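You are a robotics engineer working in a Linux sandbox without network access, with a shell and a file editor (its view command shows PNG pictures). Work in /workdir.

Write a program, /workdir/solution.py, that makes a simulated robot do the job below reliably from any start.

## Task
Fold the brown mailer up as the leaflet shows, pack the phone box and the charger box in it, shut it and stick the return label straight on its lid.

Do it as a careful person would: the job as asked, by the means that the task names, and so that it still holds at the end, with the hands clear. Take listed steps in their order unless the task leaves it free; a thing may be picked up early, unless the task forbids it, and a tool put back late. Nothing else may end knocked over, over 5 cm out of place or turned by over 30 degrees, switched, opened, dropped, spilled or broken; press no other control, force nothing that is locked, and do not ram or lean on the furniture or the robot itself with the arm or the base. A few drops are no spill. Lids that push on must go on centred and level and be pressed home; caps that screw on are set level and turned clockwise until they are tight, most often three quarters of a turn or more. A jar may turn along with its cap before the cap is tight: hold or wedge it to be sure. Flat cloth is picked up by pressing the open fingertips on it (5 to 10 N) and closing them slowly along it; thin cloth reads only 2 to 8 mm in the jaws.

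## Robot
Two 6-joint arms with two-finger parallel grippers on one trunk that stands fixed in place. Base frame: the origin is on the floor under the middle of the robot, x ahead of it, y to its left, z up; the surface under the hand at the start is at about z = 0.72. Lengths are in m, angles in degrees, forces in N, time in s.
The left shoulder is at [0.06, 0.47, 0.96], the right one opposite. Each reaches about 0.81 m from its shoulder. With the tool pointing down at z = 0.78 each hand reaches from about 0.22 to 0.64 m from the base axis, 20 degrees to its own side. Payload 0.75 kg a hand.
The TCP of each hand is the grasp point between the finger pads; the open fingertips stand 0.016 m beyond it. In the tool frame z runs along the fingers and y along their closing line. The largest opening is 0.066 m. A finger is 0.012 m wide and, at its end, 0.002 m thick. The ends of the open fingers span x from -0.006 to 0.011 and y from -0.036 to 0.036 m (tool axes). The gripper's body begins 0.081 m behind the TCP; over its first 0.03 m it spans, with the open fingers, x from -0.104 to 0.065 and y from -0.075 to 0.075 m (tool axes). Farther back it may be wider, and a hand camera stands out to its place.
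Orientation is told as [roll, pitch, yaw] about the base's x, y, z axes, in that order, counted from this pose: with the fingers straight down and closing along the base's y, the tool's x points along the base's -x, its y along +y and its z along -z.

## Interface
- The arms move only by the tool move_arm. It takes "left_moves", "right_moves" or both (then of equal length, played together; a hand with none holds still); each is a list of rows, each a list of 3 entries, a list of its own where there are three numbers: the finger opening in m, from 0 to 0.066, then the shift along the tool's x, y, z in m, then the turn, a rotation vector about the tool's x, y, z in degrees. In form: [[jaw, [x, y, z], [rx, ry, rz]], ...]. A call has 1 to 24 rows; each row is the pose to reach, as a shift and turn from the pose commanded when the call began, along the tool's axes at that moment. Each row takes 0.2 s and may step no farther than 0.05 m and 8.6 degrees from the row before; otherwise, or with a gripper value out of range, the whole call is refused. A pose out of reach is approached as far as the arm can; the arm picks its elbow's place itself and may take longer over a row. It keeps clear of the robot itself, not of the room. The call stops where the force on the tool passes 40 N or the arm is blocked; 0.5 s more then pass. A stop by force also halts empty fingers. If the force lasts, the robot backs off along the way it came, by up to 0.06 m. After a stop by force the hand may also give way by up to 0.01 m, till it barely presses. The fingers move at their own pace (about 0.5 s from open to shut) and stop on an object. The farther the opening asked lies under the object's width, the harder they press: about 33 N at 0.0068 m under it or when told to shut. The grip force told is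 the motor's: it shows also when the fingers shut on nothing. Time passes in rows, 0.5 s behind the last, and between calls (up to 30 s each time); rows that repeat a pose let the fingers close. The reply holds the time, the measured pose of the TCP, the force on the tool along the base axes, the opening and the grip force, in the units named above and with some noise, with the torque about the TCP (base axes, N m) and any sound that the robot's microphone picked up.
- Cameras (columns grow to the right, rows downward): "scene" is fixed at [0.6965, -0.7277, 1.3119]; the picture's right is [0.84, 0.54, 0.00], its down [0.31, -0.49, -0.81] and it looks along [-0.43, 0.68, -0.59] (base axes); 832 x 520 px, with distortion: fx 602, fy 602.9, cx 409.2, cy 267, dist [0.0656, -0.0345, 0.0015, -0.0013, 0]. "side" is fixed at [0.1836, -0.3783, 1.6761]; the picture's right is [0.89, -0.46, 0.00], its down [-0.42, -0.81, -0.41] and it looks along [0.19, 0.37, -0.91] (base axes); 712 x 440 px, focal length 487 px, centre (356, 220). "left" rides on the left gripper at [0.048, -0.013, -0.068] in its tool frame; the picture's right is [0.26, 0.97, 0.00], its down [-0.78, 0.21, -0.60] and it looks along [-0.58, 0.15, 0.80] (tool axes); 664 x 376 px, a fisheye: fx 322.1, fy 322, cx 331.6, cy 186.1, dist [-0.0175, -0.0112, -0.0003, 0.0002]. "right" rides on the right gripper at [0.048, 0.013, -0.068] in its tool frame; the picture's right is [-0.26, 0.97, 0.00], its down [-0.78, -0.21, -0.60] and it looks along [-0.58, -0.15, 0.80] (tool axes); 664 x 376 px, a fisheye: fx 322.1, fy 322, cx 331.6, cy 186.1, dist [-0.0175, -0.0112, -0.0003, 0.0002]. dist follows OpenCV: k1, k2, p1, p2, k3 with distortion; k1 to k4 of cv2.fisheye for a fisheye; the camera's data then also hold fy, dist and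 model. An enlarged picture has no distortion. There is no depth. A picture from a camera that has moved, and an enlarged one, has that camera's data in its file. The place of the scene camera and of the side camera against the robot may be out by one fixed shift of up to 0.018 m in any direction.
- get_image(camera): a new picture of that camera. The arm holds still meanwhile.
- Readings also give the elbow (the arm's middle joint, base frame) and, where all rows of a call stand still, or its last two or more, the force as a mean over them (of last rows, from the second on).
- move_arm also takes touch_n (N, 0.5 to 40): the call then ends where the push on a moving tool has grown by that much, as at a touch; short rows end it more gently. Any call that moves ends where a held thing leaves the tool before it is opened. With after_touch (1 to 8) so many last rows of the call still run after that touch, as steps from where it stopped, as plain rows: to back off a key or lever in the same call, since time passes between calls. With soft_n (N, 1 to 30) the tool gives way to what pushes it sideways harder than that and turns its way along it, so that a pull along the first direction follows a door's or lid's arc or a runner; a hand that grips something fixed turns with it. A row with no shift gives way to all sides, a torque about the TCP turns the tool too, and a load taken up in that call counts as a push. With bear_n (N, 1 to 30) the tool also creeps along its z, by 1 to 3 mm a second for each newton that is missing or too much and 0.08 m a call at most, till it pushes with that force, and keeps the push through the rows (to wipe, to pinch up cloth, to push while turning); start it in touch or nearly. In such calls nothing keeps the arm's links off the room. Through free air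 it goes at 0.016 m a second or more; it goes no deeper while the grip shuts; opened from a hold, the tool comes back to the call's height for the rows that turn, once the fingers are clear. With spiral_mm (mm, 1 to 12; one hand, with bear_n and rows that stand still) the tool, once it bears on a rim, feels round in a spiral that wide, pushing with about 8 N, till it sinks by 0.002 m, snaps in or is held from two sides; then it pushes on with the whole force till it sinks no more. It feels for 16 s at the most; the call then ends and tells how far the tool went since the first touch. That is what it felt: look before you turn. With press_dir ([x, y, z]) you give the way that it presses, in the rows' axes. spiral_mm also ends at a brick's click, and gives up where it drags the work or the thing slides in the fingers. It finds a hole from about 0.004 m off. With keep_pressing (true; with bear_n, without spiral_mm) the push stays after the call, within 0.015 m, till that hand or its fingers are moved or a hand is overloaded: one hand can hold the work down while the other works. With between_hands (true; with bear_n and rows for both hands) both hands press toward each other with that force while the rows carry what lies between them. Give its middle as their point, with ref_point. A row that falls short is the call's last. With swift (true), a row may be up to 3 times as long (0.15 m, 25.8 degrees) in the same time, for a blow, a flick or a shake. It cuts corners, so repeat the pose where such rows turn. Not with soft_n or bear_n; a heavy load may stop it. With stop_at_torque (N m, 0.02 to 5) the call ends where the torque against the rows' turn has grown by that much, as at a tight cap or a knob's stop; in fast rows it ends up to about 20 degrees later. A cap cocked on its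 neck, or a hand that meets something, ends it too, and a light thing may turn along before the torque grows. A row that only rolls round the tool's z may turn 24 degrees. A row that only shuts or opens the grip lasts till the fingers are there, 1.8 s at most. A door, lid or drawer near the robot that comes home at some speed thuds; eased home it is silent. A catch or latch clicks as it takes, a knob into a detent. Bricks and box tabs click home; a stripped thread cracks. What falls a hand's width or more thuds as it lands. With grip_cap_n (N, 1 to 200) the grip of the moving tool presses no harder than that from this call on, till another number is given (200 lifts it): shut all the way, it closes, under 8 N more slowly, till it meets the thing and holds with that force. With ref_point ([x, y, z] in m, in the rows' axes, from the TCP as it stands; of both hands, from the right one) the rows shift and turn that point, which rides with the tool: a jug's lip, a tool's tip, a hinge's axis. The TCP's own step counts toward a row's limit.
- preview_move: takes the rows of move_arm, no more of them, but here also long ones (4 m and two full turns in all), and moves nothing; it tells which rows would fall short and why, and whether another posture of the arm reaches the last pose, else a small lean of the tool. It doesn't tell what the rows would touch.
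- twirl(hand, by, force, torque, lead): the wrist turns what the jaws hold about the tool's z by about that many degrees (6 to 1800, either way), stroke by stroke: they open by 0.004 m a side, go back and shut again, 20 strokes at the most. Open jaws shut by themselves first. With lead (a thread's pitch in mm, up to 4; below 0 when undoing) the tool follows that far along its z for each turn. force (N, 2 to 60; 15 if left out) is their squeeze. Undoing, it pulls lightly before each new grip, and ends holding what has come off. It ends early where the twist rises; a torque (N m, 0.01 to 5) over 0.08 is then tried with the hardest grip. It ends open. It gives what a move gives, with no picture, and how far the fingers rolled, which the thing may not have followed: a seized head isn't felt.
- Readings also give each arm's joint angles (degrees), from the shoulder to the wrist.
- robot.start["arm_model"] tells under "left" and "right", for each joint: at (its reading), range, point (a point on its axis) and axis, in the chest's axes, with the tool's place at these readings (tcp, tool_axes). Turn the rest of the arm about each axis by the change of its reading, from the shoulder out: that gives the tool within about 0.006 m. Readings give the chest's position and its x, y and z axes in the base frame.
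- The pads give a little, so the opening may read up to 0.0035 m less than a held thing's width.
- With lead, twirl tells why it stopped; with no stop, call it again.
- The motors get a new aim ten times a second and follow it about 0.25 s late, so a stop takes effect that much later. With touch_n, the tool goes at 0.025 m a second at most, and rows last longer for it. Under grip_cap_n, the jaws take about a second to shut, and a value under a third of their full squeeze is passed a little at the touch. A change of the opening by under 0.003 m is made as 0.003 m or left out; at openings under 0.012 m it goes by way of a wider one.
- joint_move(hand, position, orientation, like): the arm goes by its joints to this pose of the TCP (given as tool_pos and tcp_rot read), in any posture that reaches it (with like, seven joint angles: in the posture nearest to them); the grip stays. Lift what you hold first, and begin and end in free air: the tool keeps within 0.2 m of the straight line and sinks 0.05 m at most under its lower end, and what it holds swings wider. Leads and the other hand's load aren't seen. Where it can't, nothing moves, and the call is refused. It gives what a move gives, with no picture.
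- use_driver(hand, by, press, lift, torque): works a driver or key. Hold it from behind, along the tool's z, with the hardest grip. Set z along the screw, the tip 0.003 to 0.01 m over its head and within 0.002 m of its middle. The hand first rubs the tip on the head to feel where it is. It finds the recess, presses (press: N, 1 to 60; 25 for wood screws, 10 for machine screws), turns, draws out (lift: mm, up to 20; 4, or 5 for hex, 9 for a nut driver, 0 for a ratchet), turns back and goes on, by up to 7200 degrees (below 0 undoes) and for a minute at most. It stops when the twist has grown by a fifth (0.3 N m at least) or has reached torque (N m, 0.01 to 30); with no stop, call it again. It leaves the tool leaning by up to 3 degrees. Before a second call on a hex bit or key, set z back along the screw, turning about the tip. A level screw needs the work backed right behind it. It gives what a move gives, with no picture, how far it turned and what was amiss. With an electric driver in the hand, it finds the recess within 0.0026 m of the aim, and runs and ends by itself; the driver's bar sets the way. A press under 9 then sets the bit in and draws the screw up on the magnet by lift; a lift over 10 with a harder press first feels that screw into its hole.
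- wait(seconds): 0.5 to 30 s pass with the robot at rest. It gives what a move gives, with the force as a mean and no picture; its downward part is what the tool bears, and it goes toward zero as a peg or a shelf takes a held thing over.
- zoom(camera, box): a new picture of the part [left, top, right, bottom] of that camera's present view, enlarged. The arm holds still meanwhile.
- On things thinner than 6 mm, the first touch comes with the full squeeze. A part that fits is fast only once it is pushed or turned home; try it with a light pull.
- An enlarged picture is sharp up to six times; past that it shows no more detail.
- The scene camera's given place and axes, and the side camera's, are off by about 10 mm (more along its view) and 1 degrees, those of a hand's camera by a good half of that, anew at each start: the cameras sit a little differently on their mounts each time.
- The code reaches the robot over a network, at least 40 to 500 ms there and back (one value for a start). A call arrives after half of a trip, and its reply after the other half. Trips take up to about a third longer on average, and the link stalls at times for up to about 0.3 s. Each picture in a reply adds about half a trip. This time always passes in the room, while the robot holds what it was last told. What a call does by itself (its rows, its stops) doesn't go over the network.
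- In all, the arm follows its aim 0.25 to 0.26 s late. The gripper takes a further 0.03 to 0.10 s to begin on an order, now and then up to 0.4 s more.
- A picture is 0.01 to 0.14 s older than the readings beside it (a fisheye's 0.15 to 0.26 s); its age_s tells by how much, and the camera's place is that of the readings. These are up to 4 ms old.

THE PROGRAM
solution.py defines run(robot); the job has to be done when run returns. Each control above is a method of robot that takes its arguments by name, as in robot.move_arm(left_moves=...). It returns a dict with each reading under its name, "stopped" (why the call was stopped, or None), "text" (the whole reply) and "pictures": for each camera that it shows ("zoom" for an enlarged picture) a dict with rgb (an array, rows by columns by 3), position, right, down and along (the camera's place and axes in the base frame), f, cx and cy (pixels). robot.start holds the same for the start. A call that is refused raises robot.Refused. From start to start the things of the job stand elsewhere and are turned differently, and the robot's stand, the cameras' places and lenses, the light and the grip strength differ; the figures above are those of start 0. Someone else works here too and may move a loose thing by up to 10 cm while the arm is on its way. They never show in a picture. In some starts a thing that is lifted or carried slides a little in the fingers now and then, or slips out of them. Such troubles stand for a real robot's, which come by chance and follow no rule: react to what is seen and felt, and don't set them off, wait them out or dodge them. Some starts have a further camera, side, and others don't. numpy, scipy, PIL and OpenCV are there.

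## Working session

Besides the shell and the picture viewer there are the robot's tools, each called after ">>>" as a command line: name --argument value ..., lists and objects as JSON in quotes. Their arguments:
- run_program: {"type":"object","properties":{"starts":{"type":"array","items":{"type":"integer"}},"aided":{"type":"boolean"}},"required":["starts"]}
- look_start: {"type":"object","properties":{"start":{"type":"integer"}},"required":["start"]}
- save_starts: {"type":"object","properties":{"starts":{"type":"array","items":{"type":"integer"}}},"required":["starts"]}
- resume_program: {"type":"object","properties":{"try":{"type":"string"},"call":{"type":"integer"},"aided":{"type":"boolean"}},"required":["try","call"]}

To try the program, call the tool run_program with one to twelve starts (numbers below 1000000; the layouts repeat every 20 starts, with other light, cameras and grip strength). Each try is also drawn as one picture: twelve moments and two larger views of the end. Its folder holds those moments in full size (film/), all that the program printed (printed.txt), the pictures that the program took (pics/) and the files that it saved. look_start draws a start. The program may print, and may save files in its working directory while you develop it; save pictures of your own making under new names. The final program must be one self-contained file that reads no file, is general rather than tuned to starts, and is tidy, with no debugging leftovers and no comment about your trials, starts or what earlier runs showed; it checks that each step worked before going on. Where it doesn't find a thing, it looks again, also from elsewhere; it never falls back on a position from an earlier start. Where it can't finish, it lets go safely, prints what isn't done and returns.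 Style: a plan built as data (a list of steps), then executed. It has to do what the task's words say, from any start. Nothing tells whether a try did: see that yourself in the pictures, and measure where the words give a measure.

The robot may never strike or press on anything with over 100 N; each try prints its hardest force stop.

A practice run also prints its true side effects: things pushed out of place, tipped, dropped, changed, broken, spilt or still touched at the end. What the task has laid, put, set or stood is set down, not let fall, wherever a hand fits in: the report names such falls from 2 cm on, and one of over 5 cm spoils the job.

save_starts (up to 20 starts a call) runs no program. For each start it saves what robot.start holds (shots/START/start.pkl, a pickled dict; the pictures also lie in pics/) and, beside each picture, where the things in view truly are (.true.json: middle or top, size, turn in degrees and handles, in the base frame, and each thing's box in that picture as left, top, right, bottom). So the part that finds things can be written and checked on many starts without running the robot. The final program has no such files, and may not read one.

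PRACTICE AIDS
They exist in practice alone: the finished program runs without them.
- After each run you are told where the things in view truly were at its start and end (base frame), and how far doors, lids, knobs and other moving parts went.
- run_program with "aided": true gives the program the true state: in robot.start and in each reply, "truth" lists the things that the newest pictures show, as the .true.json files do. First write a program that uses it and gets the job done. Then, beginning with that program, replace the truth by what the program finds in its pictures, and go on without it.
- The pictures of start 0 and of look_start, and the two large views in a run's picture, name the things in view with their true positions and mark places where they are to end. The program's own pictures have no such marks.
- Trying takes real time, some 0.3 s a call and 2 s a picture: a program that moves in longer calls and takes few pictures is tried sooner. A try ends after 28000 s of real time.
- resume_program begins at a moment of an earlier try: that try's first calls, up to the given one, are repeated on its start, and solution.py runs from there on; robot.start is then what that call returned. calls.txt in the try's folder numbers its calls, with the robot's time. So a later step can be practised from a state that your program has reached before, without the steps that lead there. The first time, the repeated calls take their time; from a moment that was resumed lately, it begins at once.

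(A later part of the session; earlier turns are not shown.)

>>> run_program --starts '[60,68,57,58,42,41,50,53,59,80]' --aided true

```text
start 60: the program ran to its end; ended at 1540 s after 900 calls; force stops 0; side effects: none; picture: runs/097_start60/film.png
truly, at the start (base frame, m): brown mailer middle [0.232, -0.017, 0.721], turned -86.0 degrees; phone box middle [0.59, 0.134, 0.729], turned -25.0 degrees; brown mailer inside top [0.236, -0.017, 0.723], turned -86.0 degrees; charger box middle [0.458, 0.197, 0.729], turned -1.0 degrees; return label middle [0.398, -0.395, 0.795], turned -94.0 degrees; brown mailer left lid wing middle [0.396, 0.102, 0.721], turned to 0.0 degrees (shut 90.0, open 0.0); brown mailer left back ear middle [0.309, 0.108, 0.721], turned to 0.0 degrees (shut 90.0, open 0.0); brown mailer left wall top middle [0.221, 0.144, 0.721], turned to 0.0 degrees (shut 90.0, open 0.0); brown mailer left inner wall middle [0.219, 0.176, 0.721], turned to 0.0 degrees (shut 90.0, open 0.0); brown mailer left outer wall middle [0.224, 0.111, 0.721], turned to -0.0 degrees (shut 90.0, open 0.0); brown mailer lid middle [0.402, -0.006, 0.721], turned to -0.0 degrees (shut 90.0, open 0.0); brown mailer back wall middle [0.318, -0.011, 0.721], turned to -0.0 degrees (shut 90.0, open 0.0); brown mailer tuck flap middle [0.482, -0.001, 0.721], turned to -0.0 degrees (shut 90.0, open 0.0); brown mailer right back ear middle [0.324, -0.131, 0.721], turned to 0.0 degrees (shut 90.0, open 0.0); brown mailer right outer wall middle [0.24, -0.145, 0.721], turned to -0.0 degrees (shut 90.0, open 0.0); brown mailer right wall top middle [0.242, -0.178, 0.721], turned to 0.0 degrees (shut 90.0, open 0.0)
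truly, at the end (base frame, m): brown mailer middle [0.404, -0.001, 0.721], turned -90.0 degrees; phone box middle [0.413, -0.004, 0.732], turned -90.0 degrees; brown mailer inside top [0.408, -0.001, 0.723], turned -90.0 degrees; charger box middle [0.405, -0.004, 0.75], turned -90.0 degrees; return label middle [0.406, -0.024, 0.78], turned -89.0 degrees; brown mailer right wall top middle [0.404, -0.096, 0.78], turned to 93.0 degrees (shut 90.0, open 0.0); brown mailer left wall top middle [0.403, 0.094, 0.781], turned to 88.5 degrees (shut 90.0, open 0.0); label feeder middle [0.441, -0.398, 0.757], turned -94.0 degrees; brown mailer right outer wall middle [0.404, -0.099, 0.751], turned to 89.5 degrees (shut 90.0, open 0.0); brown mailer left outer wall middle [0.403, 0.098, 0.751], turned to 89.5 degrees (shut 90.0, open 0.0); brown mailer right lid wing middle [0.405, -0.088, 0.756], turned to 88.9 degrees (shut 90.0, open 0.0); brown mailer right inner wall middle [0.404, -0.092, 0.751], turned to 86.3 degrees (shut 90.0, open 0.0); brown mailer right back ear middle [0.435, -0.096, 0.749], turned to 89.5 degrees (shut 90.0, open 0.0); brown mailer left lid wing middle [0.404, 0.087, 0.757], turned to 88.9 degrees (shut 90.0, open 0.0); brown mailer left inner wall middle [0.403, 0.091, 0.752], turned to 90.8 degrees (shut 90.0, open 0.0); brown mailer left back ear middle [0.434, 0.094, 0.749], turned to 89.5 degrees (shut 90.0, open 0.0)
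truly, parts that move: brown mailer left lid wing turns from 90 (shut) to 0 (open) degrees: 0 at the start, -0.4 to 94.6 on the way, 88.9 at the end; brown mailer left back ear turns from 90 (shut) to 0 (open) degrees: 0 at the start, -19.7 to 162.3 on the way, 89.5 at the end; brown mailer left wall top turns from 90 (shut) to 0 (open) degrees: 0 at the start, -0.2 to 93.8 on the way, 88.5 at the end; brown mailer left inner wall turns from 90 (shut) to 0 (open) degrees: 0 at the start, 0 to 111.7 on the way, 90.8 at the end; brown mailer left outer wall turns from 90 (shut) to 0 (open) degrees: -0 at the start, -3.3 to 90.8 on the way, 89.5 at the end; brown mailer lid turns from 90 (shut) to 0 (open) degrees: -0 at the start, -5.3 to 91.4 on the way, 91.4 at the end; brown mailer back wall turns from 90 (shut) to 0 (open) degrees: -0 at the start, -0.2 to 91.3 on the way, 91 at the end; brown mailer tuck flap turns from 90 (shut) to 0 (open) degrees: -0 at the start, -1.2 to 122.3 on the way, 88.1 at the end
DONE @ 900
real 963

start 68: the program ran to its end; ended at 1491 s after 890 calls; force stops 0; side effects: none; picture: runs/097_start68/film.png
truly, at the start (base frame, m): brown mailer middle [0.291, 0.025, 0.721], turned -82.0 degrees; phone box middle [0.619, 0.235, 0.729], turned 107.0 degrees; brown mailer inside top [0.295, 0.025, 0.723], turned -82.0 degrees; charger box middle [0.382, 0.28, 0.729], turned -125.0 degrees; return label middle [0.442, -0.299, 0.795], turned -64.0 degrees; brown mailer left back ear middle [0.358, 0.155, 0.721], turned to 0.0 degrees (shut 90.0, open 0.0); brown mailer left lid wing middle [0.445, 0.156, 0.721], turned to 0.0 degrees (shut 90.0, open 0.0); brown mailer right wall top middle [0.313, -0.134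, 0.721], turned to 0.0 degrees (shut 90.0, open 0.0); brown mailer right outer wall middle [0.309, -0.102, 0.721], turned to -0.0 degrees (shut 90.0, open 0.0); brown mailer right inner wall middle [0.318, -0.166, 0.721], turned to 0.0 degrees (shut 90.0, open 0.0); brown mailer left outer wall middle [0.273, 0.152, 0.721], turned to -0.0 degrees (shut 90.0, open 0.0); brown mailer left wall top middle [0.269, 0.184, 0.721], turned to 0.0 degrees (shut 90.0, open 0.0); brown mailer left inner wall middle [0.264, 0.216, 0.721], turned to 0.0 degrees (shut 90.0, open 0.0); brown mailer right back ear middle [0.391, -0.082, 0.721], turned to 0.0 degrees (shut 90.0, open 0.0); brown mailer back wall middle [0.376, 0.037, 0.721], turned to -0.0 degrees (shut 90.0, open 0.0); brown mailer right front ear middle [0.224, -0.105, 0.721], turned to -0.0 degrees (shut 90.0, open 0.0)
truly, at the end (base frame, m): brown mailer middle [0.401, -0.002, 0.721], turned -89.0 degrees; phone box middle [0.41, -0.004, 0.732], turned 91.0 degrees; brown mailer inside top [0.405, -0.002, 0.723], turned -89.0 degrees; charger box middle [0.402, -0.002, 0.75], turned 92.0 degrees; return label middle [0.404, -0.024, 0.781], turned -90.0 degrees; label feeder middle [0.481, -0.281, 0.757], turned -64.0 degrees; brown mailer right wall top middle [0.403, -0.097, 0.78], turned to 94.8 degrees (shut 90.0, open 0.0); brown mailer left wall top middle [0.399, 0.093, 0.781], turned to 88.3 degrees (shut 90.0, open 0.0); brown mailer right outer wall middle [0.403, -0.1, 0.751], turned to 89.6 degrees (shut 90.0, open 0.0); brown mailer left outer wall middle [0.399, 0.097, 0.751], turned to 89.5 degrees (shut 90.0, open 0.0); brown mailer right lid wing middle [0.403, -0.09, 0.757], turned to 88.0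 degrees (shut 90.0, open 0.0); brown mailer right inner wall middle [0.403, -0.094, 0.751], turned to 85.4 degrees (shut 90.0, open 0.0); brown mailer right front ear middle [0.371, -0.098, 0.75], turned to 89.5 degrees (shut 90.0, open 0.0); brown mailer left lid wing middle [0.4, 0.086, 0.757], turned to 88.9 degrees (shut 90.0, open 0.0); brown mailer left inner wall middle [0.399, 0.09, 0.752], turned to 91.0 degrees (shut 90.0, open 0.0); brown mailer left back ear middle [0.43, 0.094, 0.749], turned to 89.5 degrees (shut 90.0, open 0.0)
truly, parts that move: brown mailer left back ear turns from 90 (shut) to 0 (open) degrees: 0 at the start, -26.7 to 169.1 on the way, 89.5 at the end; brown mailer left lid wing turns from 90 (shut) to 0 (open) degrees: 0 at the start, -0.9 to 96.9 on the way, 88.9 at the end; brown mailer right wall top turns from 90 (shut) to 0 (open) degrees: 0 at the start, -0.3 to 98.1 on the way, 94.8 at the end; brown mailer right outer wall turns from 90 (shut) to 0 (open) degrees: -0 at the start, -2.4 to 90.4 on the way, 89.6 at the end; brown mailer right inner wall turns from 90 (shut) to 0 (open) degrees: 0 at the start, 0 to 105.4 on the way, 85.4 at the end; brown mailer left outer wall turns from 90 (shut) to 0 (open) degrees: -0 at the start, -0.2 to 90.4 on the way, 89.5 at the end; brown mailer left wall top turns from 90 (shut) to 0 (open) degrees: 0 at the start, -0.1 to 97.9 on the way, 88.3 at the end; brown mailer left inner wall turns from 90 (shut) to 0 (open) degrees: 0 at the start, 0 to 109.8 on the way, 91 at the end
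While trying to pack the phone box: the left hand does not hold what it should
DONE @ 890
real 942

start 57: the program ran to its end; ended at 1725 s after 1044 calls; force stops 0; side effects: none; picture: runs/097_start57/film.png
truly, at the start (base frame, m): brown mailer middle [0.313, -0.054, 0.721], turned -59.0 degrees; phone box middle [0.5, 0.194, 0.729], turned -15.0 degrees; brown mailer inside top [0.317, -0.052, 0.723], turned -59.0 degrees; charger box middle [0.374, 0.24, 0.729], turned 17.0 degrees; return label middle [0.381, -0.337, 0.795], turned -67.0 degrees; brown mailer left back ear middle [0.325, 0.093, 0.722], turned to 0.0 degrees (shut 90.0, open 0.0); brown mailer left lid wing middle [0.405, 0.127, 0.722], turned to 0.0 degrees (shut 90.0, open 0.0); brown mailer right outer wall middle [0.379, -0.164, 0.722], turned to 0.0 degrees (shut 90.0, open 0.0); brown mailer right front ear middle [0.302, -0.2, 0.721], turned to -0.0 degrees (shut 90.0, open 0.0); brown mailer left inner wall middle [0.215, 0.113, 0.722], turned to 0.0 degrees (shut 90.0, open 0.0); brown mailer left wall top middle [0.231, 0.085, 0.721], turned to 0.0 degrees (shut 90.0, open 0.0); brown mailer right wall top middle [0.395, -0.192, 0.722], turned to -0.0 degrees (shut 90.0, open 0.0); brown mailer front wall middle [0.24, -0.097, 0.721], turned to -0.0 degrees (shut 90.0, open 0.0); brown mailer left outer wall middle [0.248, 0.057, 0.721], turned to 0.0 degrees (shut 90.0, open 0.0); brown mailer right inner wall middle [0.412, -0.22, 0.722], turned to -0.0 degrees (shut 90.0, open 0.0); brown mailer right back ear middle [0.447, -0.114, 0.722], turned to 0.0 degrees (shut 90.0, open 0.0)
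truly, at the end (base frame, m): brown mailer middle [0.408, -0.01, 0.721], turned -80.0 degrees; phone box middle [0.418, -0.009, 0.732], turned -79.0 degrees; brown mailer inside top [0.412, -0.01, 0.723], turned -80.0 degrees; charger box middle [0.408, -0.012, 0.75], turned -80.0 degrees; return label middle [0.562, -0.387, 0.72], turned -160.0 degrees; label feeder middle [0.42, -0.32, 0.757], turned -67.0 degrees; brown mailer left wall top middle [0.392, 0.083, 0.78], turned to 92.8 degrees (shut 90.0, open 0.0); brown mailer right wall top middle [0.425, -0.104, 0.78], turned to 91.5 degrees (shut 90.0, open 0.0); brown mailer left outer wall middle [0.391, 0.087, 0.751], turned to 89.5 degrees (shut 90.0, open 0.0); brown mailer right outer wall middle [0.426, -0.107, 0.751], turned to 89.5 degrees (shut 90.0, open 0.0); brown mailer left lid wing middle [0.394, 0.076, 0.757], turned to 88.9 degrees (shut 90.0, open 0.0); brown mailer left inner wall middle [0.392, 0.08, 0.751], turned to 86.5 degrees (shut 90.0, open 0.0); brown mailer left front ear middle [0.36, 0.078, 0.75], turned to 89.5 degrees (shut 90.0, open 0.0); brown mailer right lid wing middle [0.425, -0.096, 0.756], turned to 88.9 degrees (shut 90.0, open 0.0); brown mailer left back ear middle [0.422, 0.089, 0.749], turned to 89.5 degrees (shut 90.0, open 0.0); brown mailer right inner wall middle [0.425, -0.1, 0.751], turned to 87.8 degrees (shut 90.0, open 0.0)
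truly, parts that move: brown mailer left back ear turns from 90 (shut) to 0 (open) degrees: 0 at the start, -28.4 to 164.5 on the way, 89.5 at the end; brown mailer left lid wing turns from 90 (shut) to 0 (open) degrees: 0 at the start, -0.1 to 95.1 on the way, 88.9 at the end; brown mailer right outer wall turns from 90 (shut) to 0 (open) degrees: 0 at the start, -3.1 to 90.4 on the way, 89.5 at the end; brown mailer right front ear turns from 90 (shut) to 0 (open) degrees: -0 at the start, -27.9 to 166.1 on the way, 89.5 at the end; brown mailer left inner wall turns from 90 (shut) to 0 (open) degrees: 0 at the start, 0 to 110.9 on the way, 86.5 at the end; brown mailer left wall top turns from 90 (shut) to 0 (open) degrees: 0 at the start, -0.4 to 98.2 on the way, 92.8 at the end; brown mailer right wall top turns from 90 (shut) to 0 (open) degrees: -0 at the start, -0.4 to 97.3 on the way, 91.5 at the end; brown mailer front wall turns from 90 (shut) to 0 (open) degrees: -0 at the start, -0 to 146.7 on the way, 89.4 at the end
While trying to fold the left ears in: the left arm falls short
While trying to stick the label on: the label cannot be brought to the lid
While trying to stick the label on: the label is not on the lid
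While trying to stick the label on: the label is not on the lid
FAILED stick the label on
real 1082

start 58: the program ran to its end; ended at 1522 s after 917 calls; force stops 0; side effects: none; picture: runs/097_start58/film.png
truly, at the start (base frame, m): brown mailer middle [0.306, -0.139, 0.721], turned -88.0 degrees; phone box middle [0.481, 0.152, 0.729], turned 87.0 degrees; brown mailer inside top [0.31, -0.139, 0.723], turned -88.0 degrees; charger box middle [0.335, 0.189, 0.729], turned -64.0 degrees; return label middle [0.397, -0.373, 0.795], turned -86.0 degrees; label feeder middle [0.44, -0.37, 0.757], turned -86.0 degrees; brown mailer left inner wall middle [0.3, 0.054, 0.721], turned to 0.0 degrees (shut 90.0, open 0.0); brown mailer left wall top middle [0.301, 0.022, 0.721], turned to 0.0 degrees (shut 90.0, open 0.0); brown mailer left outer wall middle [0.302, -0.011, 0.721], turned to -0.0 degrees (shut 90.0, open 0.0); brown mailer left back ear middle [0.387, -0.017, 0.721], turned to 0.0 degrees (shut 90.0, open 0.0); brown mailer right back ear middle [0.395, -0.256, 0.721], turned to 0.0 degrees (shut 90.0, open 0.0); brown mailer right inner wall middle [0.312, -0.332, 0.721], turned to 0.0 degrees (shut 90.0, open 0.0); brown mailer right lid wing middle [0.481, -0.243, 0.721], turned to 0.0 degrees (shut 90.0, open 0.0); brown mailer left front ear middle [0.218, -0.022, 0.721], turned to -0.0 degrees (shut 90.0, open 0.0); brown mailer right wall top middle [0.311, -0.3, 0.721], turned to 0.0 degrees (shut 90.0, open 0.0); brown mailer left lid wing middle [0.474, -0.025, 0.721], turned to 0.0 degrees (shut 90.0, open 0.0)
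truly, at the end (base frame, m): brown mailer middle [0.399, -0.015, 0.721], turned -73.0 degrees; phone box middle [0.408, -0.009, 0.732], turned 107.0 degrees; brown mailer inside top [0.403, -0.014, 0.723], turned -73.0 degrees; charger box middle [0.401, -0.015, 0.75], turned -72.0 degrees; return label middle [0.409, -0.035, 0.78], turned -72.0 degrees; label feeder middle [0.44, -0.37, 0.757], turned -86.0 degrees; brown mailer right wall top middle [0.427, -0.106, 0.78], turned to 93.6 degrees (shut 90.0, open 0.0); brown mailer left wall top middle [0.371, 0.076, 0.781], turned to 88.2 degrees (shut 90.0, open 0.0); brown mailer right outer wall middle [0.428, -0.109, 0.751], turned to 89.5 degrees (shut 90.0, open 0.0); brown mailer left outer wall middle [0.37, 0.079, 0.751], turned to 89.5 degrees (shut 90.0, open 0.0); brown mailer right front ear middle [0.396, -0.115, 0.75], turned to 89.5 degrees (shut 90.0, open 0.0); brown mailer left back ear middle [0.401, 0.085, 0.749], turned to 89.5 degrees (shut 90.0, open 0.0); brown mailer right lid wing middle [0.425, -0.099, 0.756], turned to 88.9 degrees (shut 90.0, open 0.0); brown mailer right inner wall middle [0.426, -0.103, 0.751], turned to 85.7 degrees (shut 90.0, open 0.0); brown mailer left lid wing middle [0.374, 0.069, 0.757], turned to 88.9 degrees (shut 90.0, open 0.0); brown mailer left inner wall middle [0.372, 0.072, 0.752], turned to 91.1 degrees (shut 90.0, open 0.0)
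truly, parts that move: brown mailer left inner wall turns from 90 (shut) to 0 (open) degrees: 0 at the start, -0.8 to 112.2 on the way, 91.1 at the end; brown mailer left wall top turns from 90 (shut) to 0 (open) degrees: 0 at the start, -1.2 to 88.9 on the way, 88.2 at the end; brown mailer left outer wall turns from 90 (shut) to 0 (open) degrees: -0 at the start, -4.4 to 90.5 on the way, 89.5 at the end; brown mailer left back ear turns from 90 (shut) to 0 (open) degrees: 0 at the start, -23.1 to 152.9 on the way, 89.5 at the end; brown mailer right back ear turns from 90 (shut) to 0 (open) degrees: 0 at the start, -30 to 155.1 on the way, 89.5 at the end; brown mailer right inner wall turns from 90 (shut) to 0 (open) degrees: 0 at the start, 0 to 115.3 on the way, 85.7 at the end; brown mailer right lid wing turns from 90 (shut) to 0 (open) degrees: 0 at the start, -2.3 to 99 on the way, 88.9 at the end; brown mailer left front ear turns from 90 (shut) to 0 (open) degrees: -0 at the start, -23.1 to 164.6 on the way, 89.5 at the end
DONE @ 917
real 1002

start 42: the program ran to its end; ended at 1472 s after 872 calls; force stops 0; side effects: none; picture: runs/097_start42/film.png
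truly, at the start (base frame, m): brown mailer middle [0.263, -0.011, 0.721], turned -106.0 degrees; phone box middle [0.521, 0.186, 0.729], turned -61.0 degrees; brown mailer inside top [0.267, -0.012, 0.723], turned -106.0 degrees; charger box middle [0.412, 0.263, 0.729], turned -58.0 degrees; return label middle [0.425, -0.266, 0.795], turned -121.0 degrees; brown mailer right back ear middle [0.311, -0.15, 0.721], turned to 0.0 degrees (shut 90.0, open 0.0); brown mailer right lid wing middle [0.397, -0.163, 0.721], turned to 0.0 degrees (shut 90.0, open 0.0); brown mailer right outer wall middle [0.227, -0.134, 0.721], turned to -0.0 degrees (shut 90.0, open 0.0); brown mailer back wall middle [0.346, -0.035, 0.721], turned to -0.0 degrees (shut 90.0, open 0.0); brown mailer right wall top middle [0.218, -0.166, 0.721], turned to 0.0 degrees (shut 90.0, open 0.0); brown mailer lid middle [0.427, -0.058, 0.721], turned to -0.0 degrees (shut 90.0, open 0.0); brown mailer right inner wall middle [0.209, -0.197, 0.721], turned to 0.0 degrees (shut 90.0, open 0.0); label feeder middle [0.462, -0.288, 0.757], turned -121.0 degrees; brown mailer right front ear middle [0.148, -0.103, 0.721], turned to -0.0 degrees (shut 90.0, open 0.0); brown mailer tuck flap middle [0.504, -0.081, 0.721], turned to -0.0 degrees (shut 90.0, open 0.0); brown mailer left inner wall middle [0.316, 0.174, 0.721], turned to 0.0 degrees (shut 90.0, open 0.0)
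truly, at the end (base frame, m): brown mailer middle [0.405, -0.019, 0.721], turned -82.0 degrees; phone box middle [0.415, -0.02, 0.732], turned -82.0 degrees; charger box middle [0.403, -0.016, 0.75], turned -81.0 degrees; return label middle [0.41, -0.041, 0.78], turned -82.0 degrees; label feeder middle [0.462, -0.288, 0.757], turned -121.0 degrees; brown mailer right wall top middle [0.418, -0.114, 0.78], turned to 94.9 degrees (shut 90.0, open 0.0); brown mailer left wall top middle [0.391, 0.075, 0.78], turned to 90.6 degrees (shut 90.0, open 0.0); brown mailer right outer wall middle [0.419, -0.117, 0.751], turned to 89.6 degrees (shut 90.0, open 0.0); brown mailer right lid wing middle [0.418, -0.106, 0.757], turned to 87.9 degrees (shut 90.0, open 0.0); brown mailer right inner wall middle [0.418, -0.11, 0.751], turned to 85.4 degrees (shut 90.0, open 0.0); brown mailer left outer wall middle [0.39, 0.078, 0.751], turned to 89.5 degrees (shut 90.0, open 0.0); brown mailer left lid wing middle [0.393, 0.067, 0.757], turned to 88.9 degrees (shut 90.0, open 0.0); brown mailer left inner wall middle [0.392, 0.071, 0.751], turned to 88.8 degrees (shut 90.0, open 0.0); brown mailer left front ear middle [0.359, 0.07, 0.75], turned to 89.5 degrees (shut 90.0, open 0.0); brown mailer left back ear middle [0.422, 0.079, 0.749], turned to 89.5 degrees (shut 90.0, open 0.0); grey keypad middle [0.455, -0.48, 0.723], turned -90.0 degrees
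truly, parts that move: brown mailer right back ear turns from 90 (shut) to 0 (open) degrees: 0 at the start, -11.8 to 151 on the way, 89.5 at the end; brown mailer right lid wing turns from 90 (shut) to 0 (open) degrees: 0 at the start, 0 to 95.6 on the way, 87.9 at the end; brown mailer right outer wall turns from 90 (shut) to 0 (open) degrees: -0 at the start, -1.4 to 90.4 on the way, 89.6 at the end; brown mailer back wall turns from 90 (shut) to 0 (open) degrees: -0 at the start, -0.4 to 91.3 on the way, 90.9 at the end; brown mailer right wall top turns from 90 (shut) to 0 (open) degrees: 0 at the start, -0.7 to 97.3 on the way, 94.9 at the end; brown mailer lid turns from 90 (shut) to 0 (open) degrees: -0 at the start, -5.1 to 91.5 on the way, 91.5 at the end; brown mailer right inner wall turns from 90 (shut) to 0 (open) degrees: 0 at the start, 0 to 112.3 on the way, 85.4 at the end; brown mailer right front ear turns from 90 (shut) to 0 (open) degrees: -0 at the start, -24.6 to 141 on the way, 89.5 at the end
DONE @ 872
real 962

start 41: the program ran to its end; ended at 1310 s after 742 calls; force stops 0; side effects: none; picture: runs/097_start41/film.png
truly, at the start (base frame, m): brown mailer middle [0.282, -0.057, 0.721], turned -65.0 degrees; phone box middle [0.543, 0.197, 0.729], turned -96.0 degrees; brown mailer inside top [0.286, -0.055, 0.723], turned -65.0 degrees; charger box middle [0.353, 0.224, 0.729], turned -21.0 degrees; return label middle [0.373, -0.357, 0.795], turned -66.0 degrees; label feeder middle [0.412, -0.34, 0.757], turned -66.0 degrees; brown mailer left lid wing middle [0.392, 0.113, 0.721], turned to 0.0 degrees (shut 90.0, open 0.0); brown mailer left back ear middle [0.309, 0.087, 0.721], turned to 0.0 degrees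 (shut 90.0, open 0.0); brown mailer right inner wall middle [0.363, -0.233, 0.721], turned to 0.0 degrees (shut 90.0, open 0.0); brown mailer right wall top middle [0.349, -0.203, 0.721], turned to 0.0 degrees (shut 90.0, open 0.0); brown mailer right back ear middle [0.409, -0.131, 0.721], turned to 0.0 degrees (shut 90.0, open 0.0); brown mailer right outer wall middle [0.336, -0.173, 0.721], turned to -0.0 degrees (shut 90.0, open 0.0); brown mailer lid middle [0.437, 0.014, 0.721], turned to -0.0 degrees (shut 90.0, open 0.0); brown mailer tuck flap middle [0.51, 0.048, 0.721], turned to -0.0 degrees (shut 90.0, open 0.0); brown mailer back wall middle [0.36, -0.021, 0.721], turned to -0.0 degrees (shut 90.0, open 0.0); brown mailer left outer wall middle [0.228, 0.059, 0.721], turned to -0.0 degrees (shut 90.0, open 0.0)
truly, at the end (base frame, m): brown mailer middle [0.404, -0.007, 0.721], turned -82.0 degrees; phone box middle [0.543, 0.197, 0.729], turned -96.0 degrees; brown mailer inside top [0.408, -0.007, 0.723], turned -82.0 degrees; charger box middle [0.237, 0.225, 0.729], turned -21.0 degrees; return label middle [0.373, -0.357, 0.795], turned -66.0 degrees; brown mailer right lid wing middle [0.477, -0.106, 0.836], turned to 0.6 degrees (shut 90.0, open 0.0); brown mailer left lid wing middle [0.446, 0.109, 0.836], turned to -0.3 degrees (shut 90.0, open 0.0); label feeder middle [0.412, -0.34, 0.757], turned -66.0 degrees; brown mailer right wall top middle [0.418, -0.101, 0.781], turned to 88.1 degrees (shut 90.0, open 0.0); brown mailer left wall top middle [0.391, 0.087, 0.781], turned to 89.2 degrees (shut 90.0, open 0.0); brown mailer right outer wall middle [0.418, -0.105, 0.751], turned to 89.5 degrees (shut 90.0, open 0.0); brown mailer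 left outer wall middle [0.39, 0.09, 0.751], turned to 89.5 degrees (shut 90.0, open 0.0); brown mailer right inner wall middle [0.417, -0.098, 0.752], turned to 91.2 degrees (shut 90.0, open 0.0); brown mailer right back ear middle [0.449, -0.097, 0.75], turned to 89.5 degrees (shut 90.0, open 0.0); brown mailer right front ear middle [0.387, -0.106, 0.75], turned to 89.5 degrees (shut 90.0, open 0.0); brown mailer left inner wall middle [0.391, 0.083, 0.752], turned to 90.2 degrees (shut 90.0, open 0.0)
truly, parts that move: brown mailer left lid wing turns from 90 (shut) to 0 (open) degrees: 0 at the start, -2.7 to 0.1 on the way, -0.3 at the end; brown mailer left back ear turns from 90 (shut) to 0 (open) degrees: 0 at the start, -28.5 to 172 on the way, 89.5 at the end; brown mailer right inner wall turns from 90 (shut) to 0 (open) degrees: 0 at the start, 0 to 119.5 on the way, 91.2 at the end; brown mailer right wall top turns from 90 (shut) to 0 (open) degrees: 0 at the start, -0.3 to 97.5 on the way, 88.1 at the end; brown mailer right back ear turns from 90 (shut) to 0 (open) degrees: 0 at the start, -20.3 to 151.4 on the way, 89.5 at the end; brown mailer right outer wall turns from 90 (shut) to 0 (open) degrees: -0 at the start, -3.3 to 90.4 on the way, 89.5 at the end; brown mailer lid turns from 90 (shut) to 0 (open) degrees: -0 at the start, -0.4 to 0.1 on the way, -0.2 at the end; brown mailer tuck flap turns from 90 (shut) to 0 (open) degrees: -0 at the start, -0 to -0 on the way, -0 at the end
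While trying to pack the phone box: the phone box has moved
While trying to pack the phone box: the phone box has moved
While trying to pack the phone box: the phone box has moved
While trying to pack the phone box: the phone box has moved
While trying to pack the phone box: the phone box has moved
FAILED pack the phone box
real 836

start 50: the program ran to its end; ended at 1852 s after 1018 calls; force stops 0; side effects: none; picture: runs/097_start50/film.png
truly, at the start (base frame, m): brown mailer middle [0.289, 0.064, 0.721], turned -117.0 degrees; phone box middle [0.588, 0.257, 0.729], turned 97.0 degrees; brown mailer inside top [0.293, 0.062, 0.723], turned -117.0 degrees; charger box middle [0.586, 0.107, 0.729], turned 72.0 degrees; return label middle [0.439, -0.277, 0.795], turned -108.0 degrees; brown mailer left inner wall middle [0.376, 0.236, 0.721], turned to 0.0 degrees (shut 90.0, open 0.0); brown mailer right back ear middle [0.311, -0.082, 0.721], turned to 0.0 degrees (shut 90.0, open 0.0); brown mailer left wall top middle [0.361, 0.207, 0.721], turned to 0.0 degrees (shut 90.0, open 0.0); brown mailer right lid wing middle [0.393, -0.11, 0.721], turned to 0.0 degrees (shut 90.0, open 0.0); brown mailer left outer wall middle [0.346, 0.178, 0.721], turned to -0.0 degrees (shut 90.0, open 0.0); brown mailer left back ear middle [0.418, 0.133, 0.721], turned to 0.0 degrees (shut 90.0, open 0.0); brown mailer right outer wall middle [0.232, -0.051, 0.721], turned to -0.0 degrees (shut 90.0, open 0.0); brown mailer right wall top middle [0.217, -0.08, 0.721], turned to 0.0 degrees (shut 90.0, open 0.0); brown mailer right inner wall middle [0.202, -0.109, 0.721], turned to 0.0 degrees (shut 90.0, open 0.0); brown mailer back wall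 middle [0.366, 0.025, 0.721], turned to -0.0 degrees (shut 90.0, open 0.0); brown mailer lid middle [0.441, -0.013, 0.721], turned to -0.0 degrees (shut 90.0, open 0.0)
truly, at the end (base frame, m): brown mailer middle [0.41, -0.005, 0.721], turned -89.0 degrees; phone box middle [0.422, -0.003, 0.732], turned 91.0 degrees; brown mailer inside top [0.414, -0.005, 0.723], turned -89.0 degrees; charger box middle [0.41, -0.004, 0.75], turned 92.0 degrees; return label middle [0.412, -0.027, 0.78], turned -90.0 degrees; label feeder middle [0.48, -0.29, 0.757], turned -108.0 degrees; brown mailer left wall top middle [0.408, 0.09, 0.781], turned to 89.6 degrees (shut 90.0, open 0.0); brown mailer right wall top middle [0.412, -0.1, 0.78], turned to 93.1 degrees (shut 90.0, open 0.0); brown mailer left outer wall middle [0.408, 0.093, 0.751], turned to 89.5 degrees (shut 90.0, open 0.0); brown mailer right outer wall middle [0.412, -0.104, 0.751], turned to 89.5 degrees (shut 90.0, open 0.0); brown mailer left lid wing middle [0.409, 0.082, 0.757], turned to 88.9 degrees (shut 90.0, open 0.0); brown mailer left inner wall middle [0.408, 0.086, 0.752], turned to 89.7 degrees (shut 90.0, open 0.0); brown mailer right lid wing middle [0.412, -0.093, 0.756], turned to 88.9 degrees (shut 90.0, open 0.0); brown mailer left back ear middle [0.439, 0.09, 0.749], turned to 89.5 degrees (shut 90.0, open 0.0); brown mailer left front ear middle [0.376, 0.089, 0.75], turned to 89.5 degrees (shut 90.0, open 0.0); brown mailer right inner wall middle [0.412, -0.097, 0.751], turned to 86.2 degrees (shut 90.0, open 0.0)
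truly, parts that move: brown mailer left inner wall turns from 90 (shut) to 0 (open) degrees: 0 at the start, 0 to 110.1 on the way, 89.7 at the end; brown mailer right back ear turns from 90 (shut) to 0 (open) degrees: 0 at the start, -17.8 to 172 on the way, 89.5 at the end; brown mailer left wall top turns from 90 (shut) to 0 (open) degrees: 0 at the start, -0.7 to 94.7 on the way, 89.6 at the end; brown mailer right lid wing turns from 90 (shut) to 0 (open) degrees: 0 at the start, 0 to 96 on the way, 88.9 at the end; brown mailer left outer wall turns from 90 (shut) to 0 (open) degrees: -0 at the start, -0.2 to 91.7 on the way, 89.5 at the end; brown mailer left back ear turns from 90 (shut) to 0 (open) degrees: 0 at the start, -26.3 to 168.7 on the way, 89.5 at the end; brown mailer right outer wall turns from 90 (shut) to 0 (open) degrees: -0 at the start, -2.4 to 90.5 on the way, 89.5 at the end; brown mailer right wall top turns from 90 (shut) to 0 (open) degrees: 0 at the start, -0.2 to 97.2 on the way, 93.1 at the end
While trying to fold the left ears in: the left arm falls short
While trying to fold the left ears in: the left arm falls short
DONE @ 1018
real 1117

start 53: the program ran to its end; ended at 1644 s after 977 calls; force stops 0; side effects: none; picture: runs/097_start53/film.png
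truly, at the start (base frame, m): brown mailer middle [0.252, 0.106, 0.721], turned -96.0 degrees; phone box middle [0.562, 0.277, 0.729], turned 36.0 degrees; brown mailer inside top [0.256, 0.106, 0.723], turned -96.0 degrees; charger box middle [0.413, 0.336, 0.729], turned -155.0 degrees; return label middle [0.358, -0.243, 0.795], turned -94.0 degrees; brown mailer right outer wall middle [0.239, -0.021, 0.721], turned to -0.0 degrees (shut 90.0, open 0.0); brown mailer right back ear middle [0.324, -0.021, 0.721], turned to 0.0 degrees (shut 90.0, open 0.0); brown mailer right wall top middle [0.236, -0.054, 0.721], turned to 0.0 degrees (shut 90.0, open 0.0); brown mailer right inner wall middle [0.233, -0.086, 0.721], turned to 0.0 degrees (shut 90.0, open 0.0); brown mailer right front ear middle [0.156, -0.005, 0.721], turned to -0.0 degrees (shut 90.0, open 0.0); brown mailer right lid wing middle [0.412, -0.018, 0.721], turned to 0.0 degrees (shut 90.0, open 0.0); brown mailer back wall middle [0.337, 0.098, 0.721], turned to -0.0 degrees (shut 90.0, open 0.0); brown mailer front wall middle [0.166, 0.115, 0.721], turned to 0.0 degrees (shut 90.0, open 0.0); brown mailer lid middle [0.421, 0.09, 0.721], turned to -0.0 degrees (shut 90.0, open 0.0); label feeder middle [0.401, -0.245, 0.757], turned -94.0 degrees; brown mailer tuck flap middle [0.502, 0.082, 0.721], turned to -0.0 degrees (shut 90.0, open 0.0)
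truly, at the end (base frame, m): brown mailer middle [0.361, 0.095, 0.721], turned -89.0 degrees; phone box middle [0.372, 0.094, 0.732], turned -88.0 degrees; brown mailer inside top [0.365, 0.095, 0.723], turned -89.0 degrees; charger box middle [0.361, 0.096, 0.75], turned 92.0 degrees; return label middle [0.361, 0.074, 0.78], turned -85.0 degrees; label feeder middle [0.401, -0.245, 0.757], turned -94.0 degrees; brown mailer right wall top middle [0.363, 0.0, 0.78], turned to 92.9 degrees (shut 90.0, open 0.0); brown mailer left wall top middle [0.358, 0.19, 0.781], turned to 85.3 degrees (shut 90.0, open 0.0); brown mailer right outer wall middle [0.363, -0.004, 0.751], turned to 89.6 degrees (shut 90.0, open 0.0); brown mailer left outer wall middle [0.358, 0.193, 0.751], turned to 89.5 degrees (shut 90.0, open 0.0); brown mailer right lid wing middle [0.363, 0.007, 0.756], turned to 88.5 degrees (shut 90.0, open 0.0); brown mailer right inner wall middle [0.363, 0.003, 0.751], turned to 86.8 degrees (shut 90.0, open 0.0); brown mailer left lid wing middle [0.359, 0.182, 0.757], turned to 88.9 degrees (shut 90.0, open 0.0); brown mailer left inner wall middle [0.358, 0.186, 0.752], turned to 94.0 degrees (shut 90.0, open 0.0); brown mailer right back ear middle [0.394, 0.001, 0.749], turned to 89.5 degrees (shut 90.0, open 0.0); brown mailer left back ear middle [0.389, 0.191, 0.749], turned to 89.5 degrees (shut 90.0, open 0.0)
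truly, parts that move: brown mailer right outer wall turns from 90 (shut) to 0 (open) degrees: -0 at the start, -1.4 to 90.4 on the way, 89.6 at the end; brown mailer right back ear turns from 90 (shut) to 0 (open) degrees: 0 at the start, -14 to 151.4 on the way, 89.5 at the end; brown mailer right wall top turns from 90 (shut) to 0 (open) degrees: 0 at the start, -0.2 to 98.3 on the way, 92.9 at the end; brown mailer right inner wall turns from 90 (shut) to 0 (open) degrees: 0 at the start, 0 to 110.7 on the way, 86.8 at the end; brown mailer right front ear turns from 90 (shut) to 0 (open) degrees: -0 at the start, -25.3 to 164.7 on the way, 89.5 at the end; brown mailer right lid wing turns from 90 (shut) to 0 (open) degrees: 0 at the start, -0.3 to 94.3 on the way, 88.5 at the end; brown mailer back wall turns from 90 (shut) to 0 (open) degrees: -0 at the start, -0.1 to 142.8 on the way, 91.1 at the end; brown mailer front wall turns from 90 (shut) to 0 (open) degrees: 0 at the start, 0 to 145.4 on the way, 89.3 at the end
The label lies 5 degrees askew.
DONE @ 977
real 1032

start 59: the program ran to its end; ended at 1674 s after 887 calls; force stops 0; side effects: none; picture: runs/097_start59/film.png
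truly, at the start (base frame, m): brown mailer middle [0.336, -0.048, 0.721], turned -86.0 degrees; phone box middle [0.507, 0.196, 0.729], turned 116.0 degrees; brown mailer inside top [0.34, -0.048, 0.723], turned -86.0 degrees; charger box middle [0.275, 0.219, 0.729], turned -125.0 degrees; return label middle [0.404, -0.301, 0.795], turned -118.0 degrees; brown mailer left inner wall middle [0.324, 0.144, 0.721], turned to 0.0 degrees (shut 90.0, open 0.0); brown mailer left wall top middle [0.326, 0.112, 0.721], turned to 0.0 degrees (shut 90.0, open 0.0); brown mailer left back ear middle [0.413, 0.077, 0.721], turned to 0.0 degrees (shut 90.0, open 0.0); brown mailer left outer wall middle [0.328, 0.079, 0.721], turned to -0.0 degrees (shut 90.0, open 0.0); brown mailer left lid wing middle [0.5, 0.071, 0.721], turned to 0.0 degrees (shut 90.0, open 0.0); brown mailer left front ear middle [0.244, 0.066, 0.721], turned to -0.0 degrees (shut 90.0, open 0.0); brown mailer back wall middle [0.422, -0.043, 0.721], turned to -0.0 degrees (shut 90.0, open 0.0); brown mailer right outer wall middle [0.345, -0.176, 0.721], turned to -0.0 degrees (shut 90.0, open 0.0); brown mailer right front ear middle [0.26, -0.173, 0.721], turned to -0.0 degrees (shut 90.0, open 0.0); brown mailer right wall top middle [0.347, -0.209, 0.721], turned to 0.0 degrees (shut 90.0, open 0.0); brown mailer right inner wall middle [0.349, -0.241, 0.721], turned to 0.0 degrees (shut 90.0, open 0.0)
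truly, at the end (base frame, m): brown mailer middle [0.397, 0.014, 0.721], turned -80.0 degrees; phone box middle [0.406, 0.016, 0.732], turned 98.0 degrees; brown mailer inside top [0.401, 0.015, 0.723], turned -80.0 degrees; charger box middle [0.397, 0.015, 0.75], turned -80.0 degrees; return label middle [0.403, -0.008, 0.78], turned -80.0 degrees; label feeder middle [0.442, -0.321, 0.757], turned -118.0 degrees; brown mailer left wall top middle [0.381, 0.108, 0.781], turned to 87.5 degrees (shut 90.0, open 0.0); brown mailer right wall top middle [0.413, -0.08, 0.78], turned to 94.8 degrees (shut 90.0, open 0.0); brown mailer left outer wall middle [0.38, 0.111, 0.751], turned to 89.5 degrees (shut 90.0, open 0.0); brown mailer right outer wall middle [0.414, -0.083, 0.751], turned to 89.6 degrees (shut 90.0, open 0.0); brown mailer left lid wing middle [0.383, 0.1, 0.757], turned to 88.9 degrees (shut 90.0, open 0.0); brown mailer left inner wall middle [0.381, 0.104, 0.752], turned to 91.8 degrees (shut 90.0, open 0.0); brown mailer right lid wing middle [0.413, -0.072, 0.757], turned to 88.0 degrees (shut 90.0, open 0.0); brown mailer left front ear middle [0.349, 0.102, 0.75], turned to 89.5 degrees (shut 90.0, open 0.0); brown mailer left back ear middle [0.411, 0.113, 0.749], turned to 89.5 degrees (shut 90.0, open 0.0); brown mailer right inner wall middle [0.413, -0.076, 0.751], turned to 85.4 degrees (shut 90.0, open 0.0)
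truly, parts that move: brown mailer left inner wall turns from 90 (shut) to 0 (open) degrees: 0 at the start, 0 to 110.9 on the way, 91.8 at the end; brown mailer left wall top turns from 90 (shut) to 0 (open) degrees: 0 at the start, 0 to 95.9 on the way, 87.5 at the end; brown mailer left back ear turns from 90 (shut) to 0 (open) degrees: 0 at the start, -28.7 to 166 on the way, 89.5 at the end; brown mailer left outer wall turns from 90 (shut) to 0 (open) degrees: -0 at the start, -0.2 to 90.5 on the way, 89.5 at the end; brown mailer left lid wing turns from 90 (shut) to 0 (open) degrees: 0 at the start, -0.2 to 95 on the way, 88.9 at the end; brown mailer left front ear turns from 90 (shut) to 0 (open) degrees: -0 at the start, -24.3 to 167 on the way, 89.5 at the end; brown mailer back wall turns from 90 (shut) to 0 (open) degrees: -0 at the start, -0.1 to 145.4 on the way, 91 at the end; brown mailer right outer wall turns from 90 (shut) to 0 (open) degrees: -0 at the start, -3.2 to 90.4 on the way, 89.6 at the end
DONE @ 887
real 1027

start 80: the program ran to its end; ended at 1595 s after 936 calls; force stops 0; side effects: none; picture: runs/097_start80/film.png
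truly, at the start (base frame, m): brown mailer middle [0.232, -0.017, 0.721], turned -86.0 degrees; phone box middle [0.59, 0.134, 0.729], turned -25.0 degrees; brown mailer inside top [0.236, -0.017, 0.723], turned -86.0 degrees; charger box middle [0.458, 0.197, 0.729], turned -1.0 degrees; return label middle [0.398, -0.395, 0.795], turned -94.0 degrees; brown mailer left lid wing middle [0.396, 0.102, 0.721], turned to 0.0 degrees (shut 90.0, open 0.0); brown mailer left back ear middle [0.309, 0.108, 0.721], turned to 0.0 degrees (shut 90.0, open 0.0); brown mailer lid middle [0.402, -0.006, 0.721], turned to -0.0 degrees (shut 90.0, open 0.0); brown mailer tuck flap middle [0.482, -0.001, 0.721], turned to -0.0 degrees (shut 90.0, open 0.0); brown mailer back wall middle [0.318, -0.011, 0.721], turned to -0.0 degrees (shut 90.0, open 0.0); brown mailer right back ear middle [0.324, -0.131, 0.721], turned to 0.0 degrees (shut 90.0, open 0.0); brown mailer right lid wing middle [0.41, -0.114, 0.721], turned to 0.0 degrees (shut 90.0, open 0.0); brown mailer left outer wall middle [0.224, 0.111, 0.721], turned to -0.0 degrees (shut 90.0, open 0.0); brown mailer left wall top middle [0.221, 0.144, 0.721], turned to 0.0 degrees (shut 90.0, open 0.0); brown mailer right wall top middle [0.242, -0.178, 0.721], turned to 0.0 degrees (shut 90.0, open 0.0); brown mailer right inner wall middle [0.244, -0.21, 0.721], turned to 0.0 degrees (shut 90.0, open 0.0)
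truly, at the end (base frame, m): brown mailer middle [0.41, -0.002, 0.721], turned -101.0 degrees; phone box middle [0.421, -0.005, 0.732], turned -101.0 degrees; brown mailer inside top [0.414, -0.002, 0.723], turned -101.0 degrees; charger box middle [0.41, -0.002, 0.75], turned -100.0 degrees; return label middle [0.409, -0.023, 0.78], turned -100.0 degrees; brown mailer right wall top middle [0.393, -0.095, 0.78], turned to 94.8 degrees (shut 90.0, open 0.0); brown mailer left wall top middle [0.428, 0.092, 0.781], turned to 89.9 degrees (shut 90.0, open 0.0); brown mailer right outer wall middle [0.392, -0.098, 0.751], turned to 89.6 degrees (shut 90.0, open 0.0); brown mailer right lid wing middle [0.395, -0.088, 0.756], turned to 88.9 degrees (shut 90.0, open 0.0); brown mailer right inner wall middle [0.394, -0.091, 0.751], turned to 84.5 degrees (shut 90.0, open 0.0); brown mailer right front ear middle [0.362, -0.089, 0.75], turned to 89.5 degrees (shut 90.0, open 0.0); brown mailer right back ear middle [0.423, -0.101, 0.749], turned to 89.5 degrees (shut 90.0, open 0.0); brown mailer left outer wall middle [0.428, 0.095, 0.751], turned to 89.5 degrees (shut 90.0, open 0.0); brown mailer left lid wing middle [0.427, 0.084, 0.757], turned to 89.0 degrees (shut 90.0, open 0.0); brown mailer left inner wall middle [0.427, 0.088, 0.752], turned to 89.4 degrees (shut 90.0, open 0.0); brown mailer left back ear middle [0.458, 0.086, 0.749], turned to 89.5 degrees (shut 90.0, open 0.0)
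truly, parts that move: brown mailer left lid wing turns from 90 (shut) to 0 (open) degrees: 0 at the start, -0.3 to 127.9 on the way, 89 at the end; brown mailer left back ear turns from 90 (shut) to 0 (open) degrees: 0 at the start, -23.4 to 161 on the way, 89.5 at the end; brown mailer lid turns from 90 (shut) to 0 (open) degrees: -0 at the start, -5.4 to 91.3 on the way, 91.3 at the end; brown mailer tuck flap turns from 90 (shut) to 0 (open) degrees: -0 at the start, -1.3 to 127.1 on the way, 88.3 at the end; brown mailer back wall turns from 90 (shut) to 0 (open) degrees: -0 at the start, -0.1 to 146.1 on the way, 91.1 at the end; brown mailer right back ear turns from 90 (shut) to 0 (open) degrees: 0 at the start, -30.3 to 154.1 on the way, 89.5 at the end; brown mailer right lid wing turns from 90 (shut) to 0 (open) degrees: 0 at the start, 0 to 101.2 on the way, 88.9 at the end; brown mailer left outer wall turns from 90 (shut) to 0 (open) degrees: -0 at the start, -5.6 to 90.4 on the way, 89.5 at the end
While trying to tuck the flap in: the left hand does not hold what it should
DONE @ 936
real 1026
```

```bash
cd /workdir; tail -n 45 runs/097_start41/trace.txt | cut -c1-200; echo ------; tail -n 32 runs/097_start57/trace.txt | cut -c1-220
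```

```text
  plan 12 opt0 [0.365 0.05 ] -8 tow=None gap 78 margin 43 lee 11 things 4
   ! 1083 heard: click, click
  1104s #63 front=93 front_earR=88 back_earR=88 outerR=93 topR=100 innerR=84 | moved [-2 -2] 0  topR!81 innerR!98
  1131s #65  | moved [ 0 -1] 0  topR!88 innerR!91
12 pack the phone box @593
  1138s #67 front=89 topR=90 innerR=90 | moved [3 1] 0 
  plan 32 opt0 [ 0.405 -0.01 ] 8 tow=0 gap 72 margin 6 lee 8 things 4
    seen phone [0.586 0.224] -6.0
  1168s #69  | moved [-3 -1] 0 
  plan 11 opt0 [ 0.403 -0.011] 8 tow=None gap 99 margin 4 lee 8 things 4
    seen phone [0.543 0.19 ] -97.0
While trying to pack the phone box: the phone box has moved
    at [('pack', 1982), ('<lambda>', 2155), ('_', 2199)] call 630 t 1186 #74
  1192s #76  | moved [0 0] 0 
    seen phone [0.586 0.224] -6.0
  1197s #78  | moved [0 0] 0 
  plan 11 opt0 [ 0.403 -0.012] 8 tow=None gap 99 margin 4 lee 8 things 4
    seen phone [0.543 0.19 ] -97.0
While trying to pack the phone box: the phone box has moved
    at [('pack', 1982), ('<lambda>', 2155), ('_', 2199)] call 656 t 1216 #83
  1222s #85  | moved [0 0] 0 
    seen phone [0.586 0.225] -5.0
  1227s #87  | moved [0 0] 0 
  plan 11 opt0 [ 0.403 -0.011] 8 tow=None gap 99 margin 4 lee 8 things 4
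    seen phone [0.543 0.191] -97.0
While trying to pack the phone box: the phone box has moved
    at [('pack', 1982), ('<lambda>', 2155), ('_', 2199)] call 682 t 1245 #92
  1251s #94  | moved [0 0] 0 
    seen phone [0.586 0.225] -5.0
  1256s #96  | moved [0 0] 0 
  plan 11 opt0 [ 0.403 -0.012] 8 tow=None gap 99 margin 4 lee 8 things 4
    seen phone [0.543 0.191] -97.0
While trying to pack the phone box: the phone box has moved
    at [('pack', 1982), ('<lambda>', 2155), ('_', 2199)] call 708 t 1275 #101
  1280s #103  | moved [0 0] 0 
    seen phone [0.586 0.225] -5.0
  1286s #105  | moved [0 0] 0 
  plan 11 opt0 [ 0.403 -0.012] 8 tow=None gap 99 margin 4 lee 8 things 4
    seen phone [0.543 0.191] -97.0
While trying to pack the phone box: the phone box has moved
    at [('pack', 1982), ('<lambda>', 2155), ('_', 2199)] call 734 t 1304 #110
  1309s #112  | moved [0 0] 0 
FAILED pack the phone box
settles [1.8 1.9 1. ]
real 836
------
   refused joint_move it found no way there; nothing moved
   refused joint_move it found no way there; nothing moved
   refused joint_move it found no way there; nothing moved
   refused joint_move it found no way there; nothing moved
   refused joint_move it found no way there; nothing moved
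   refused joint_move it found no way there; nothing moved
While trying to stick the label on: the label cannot be brought to the lid
    at [('stick_label', 2067), ('lay_label', 2063)] call 901 t 1534 #98
  1543s #100  | moved [0 0] 0 
  1547s #102  | moved [0 0] 0 
    in box: stuck label 0.32 [-81. -55.] -58.6
    skew None
    hold [0. 0. 0.] [0. 0. 0.]
  1627s #112  | moved [0 0] 0 
    in box: stuck label 0.31 [-77. -65.] -79.6
    skew None
While trying to stick the label on: the label is not on the lid
    at [('stick_label', 2068)] call 968 t 1627 #114
  1632s #116  | moved [0 0] 0 
  1636s #118  | moved [1 0] 0 
    in box: stuck label 0.31 [-82. -61.] -56.3
    skew None
    hold [0. 0. 0.] [0. 0. 0.]
  1719s #128  | moved [0 1] 0 
    in box: stuck label 0.32 [77. 58.] -81.4
    skew None
While trying to stick the label on: the label is not on the lid
    at [('stick_label', 2068)] call 1036 t 1719 #130
  1725s #132  | moved [0 0] 0 
FAILED stick the label on
settles [1.9 2.  1. ]
real 1082
```

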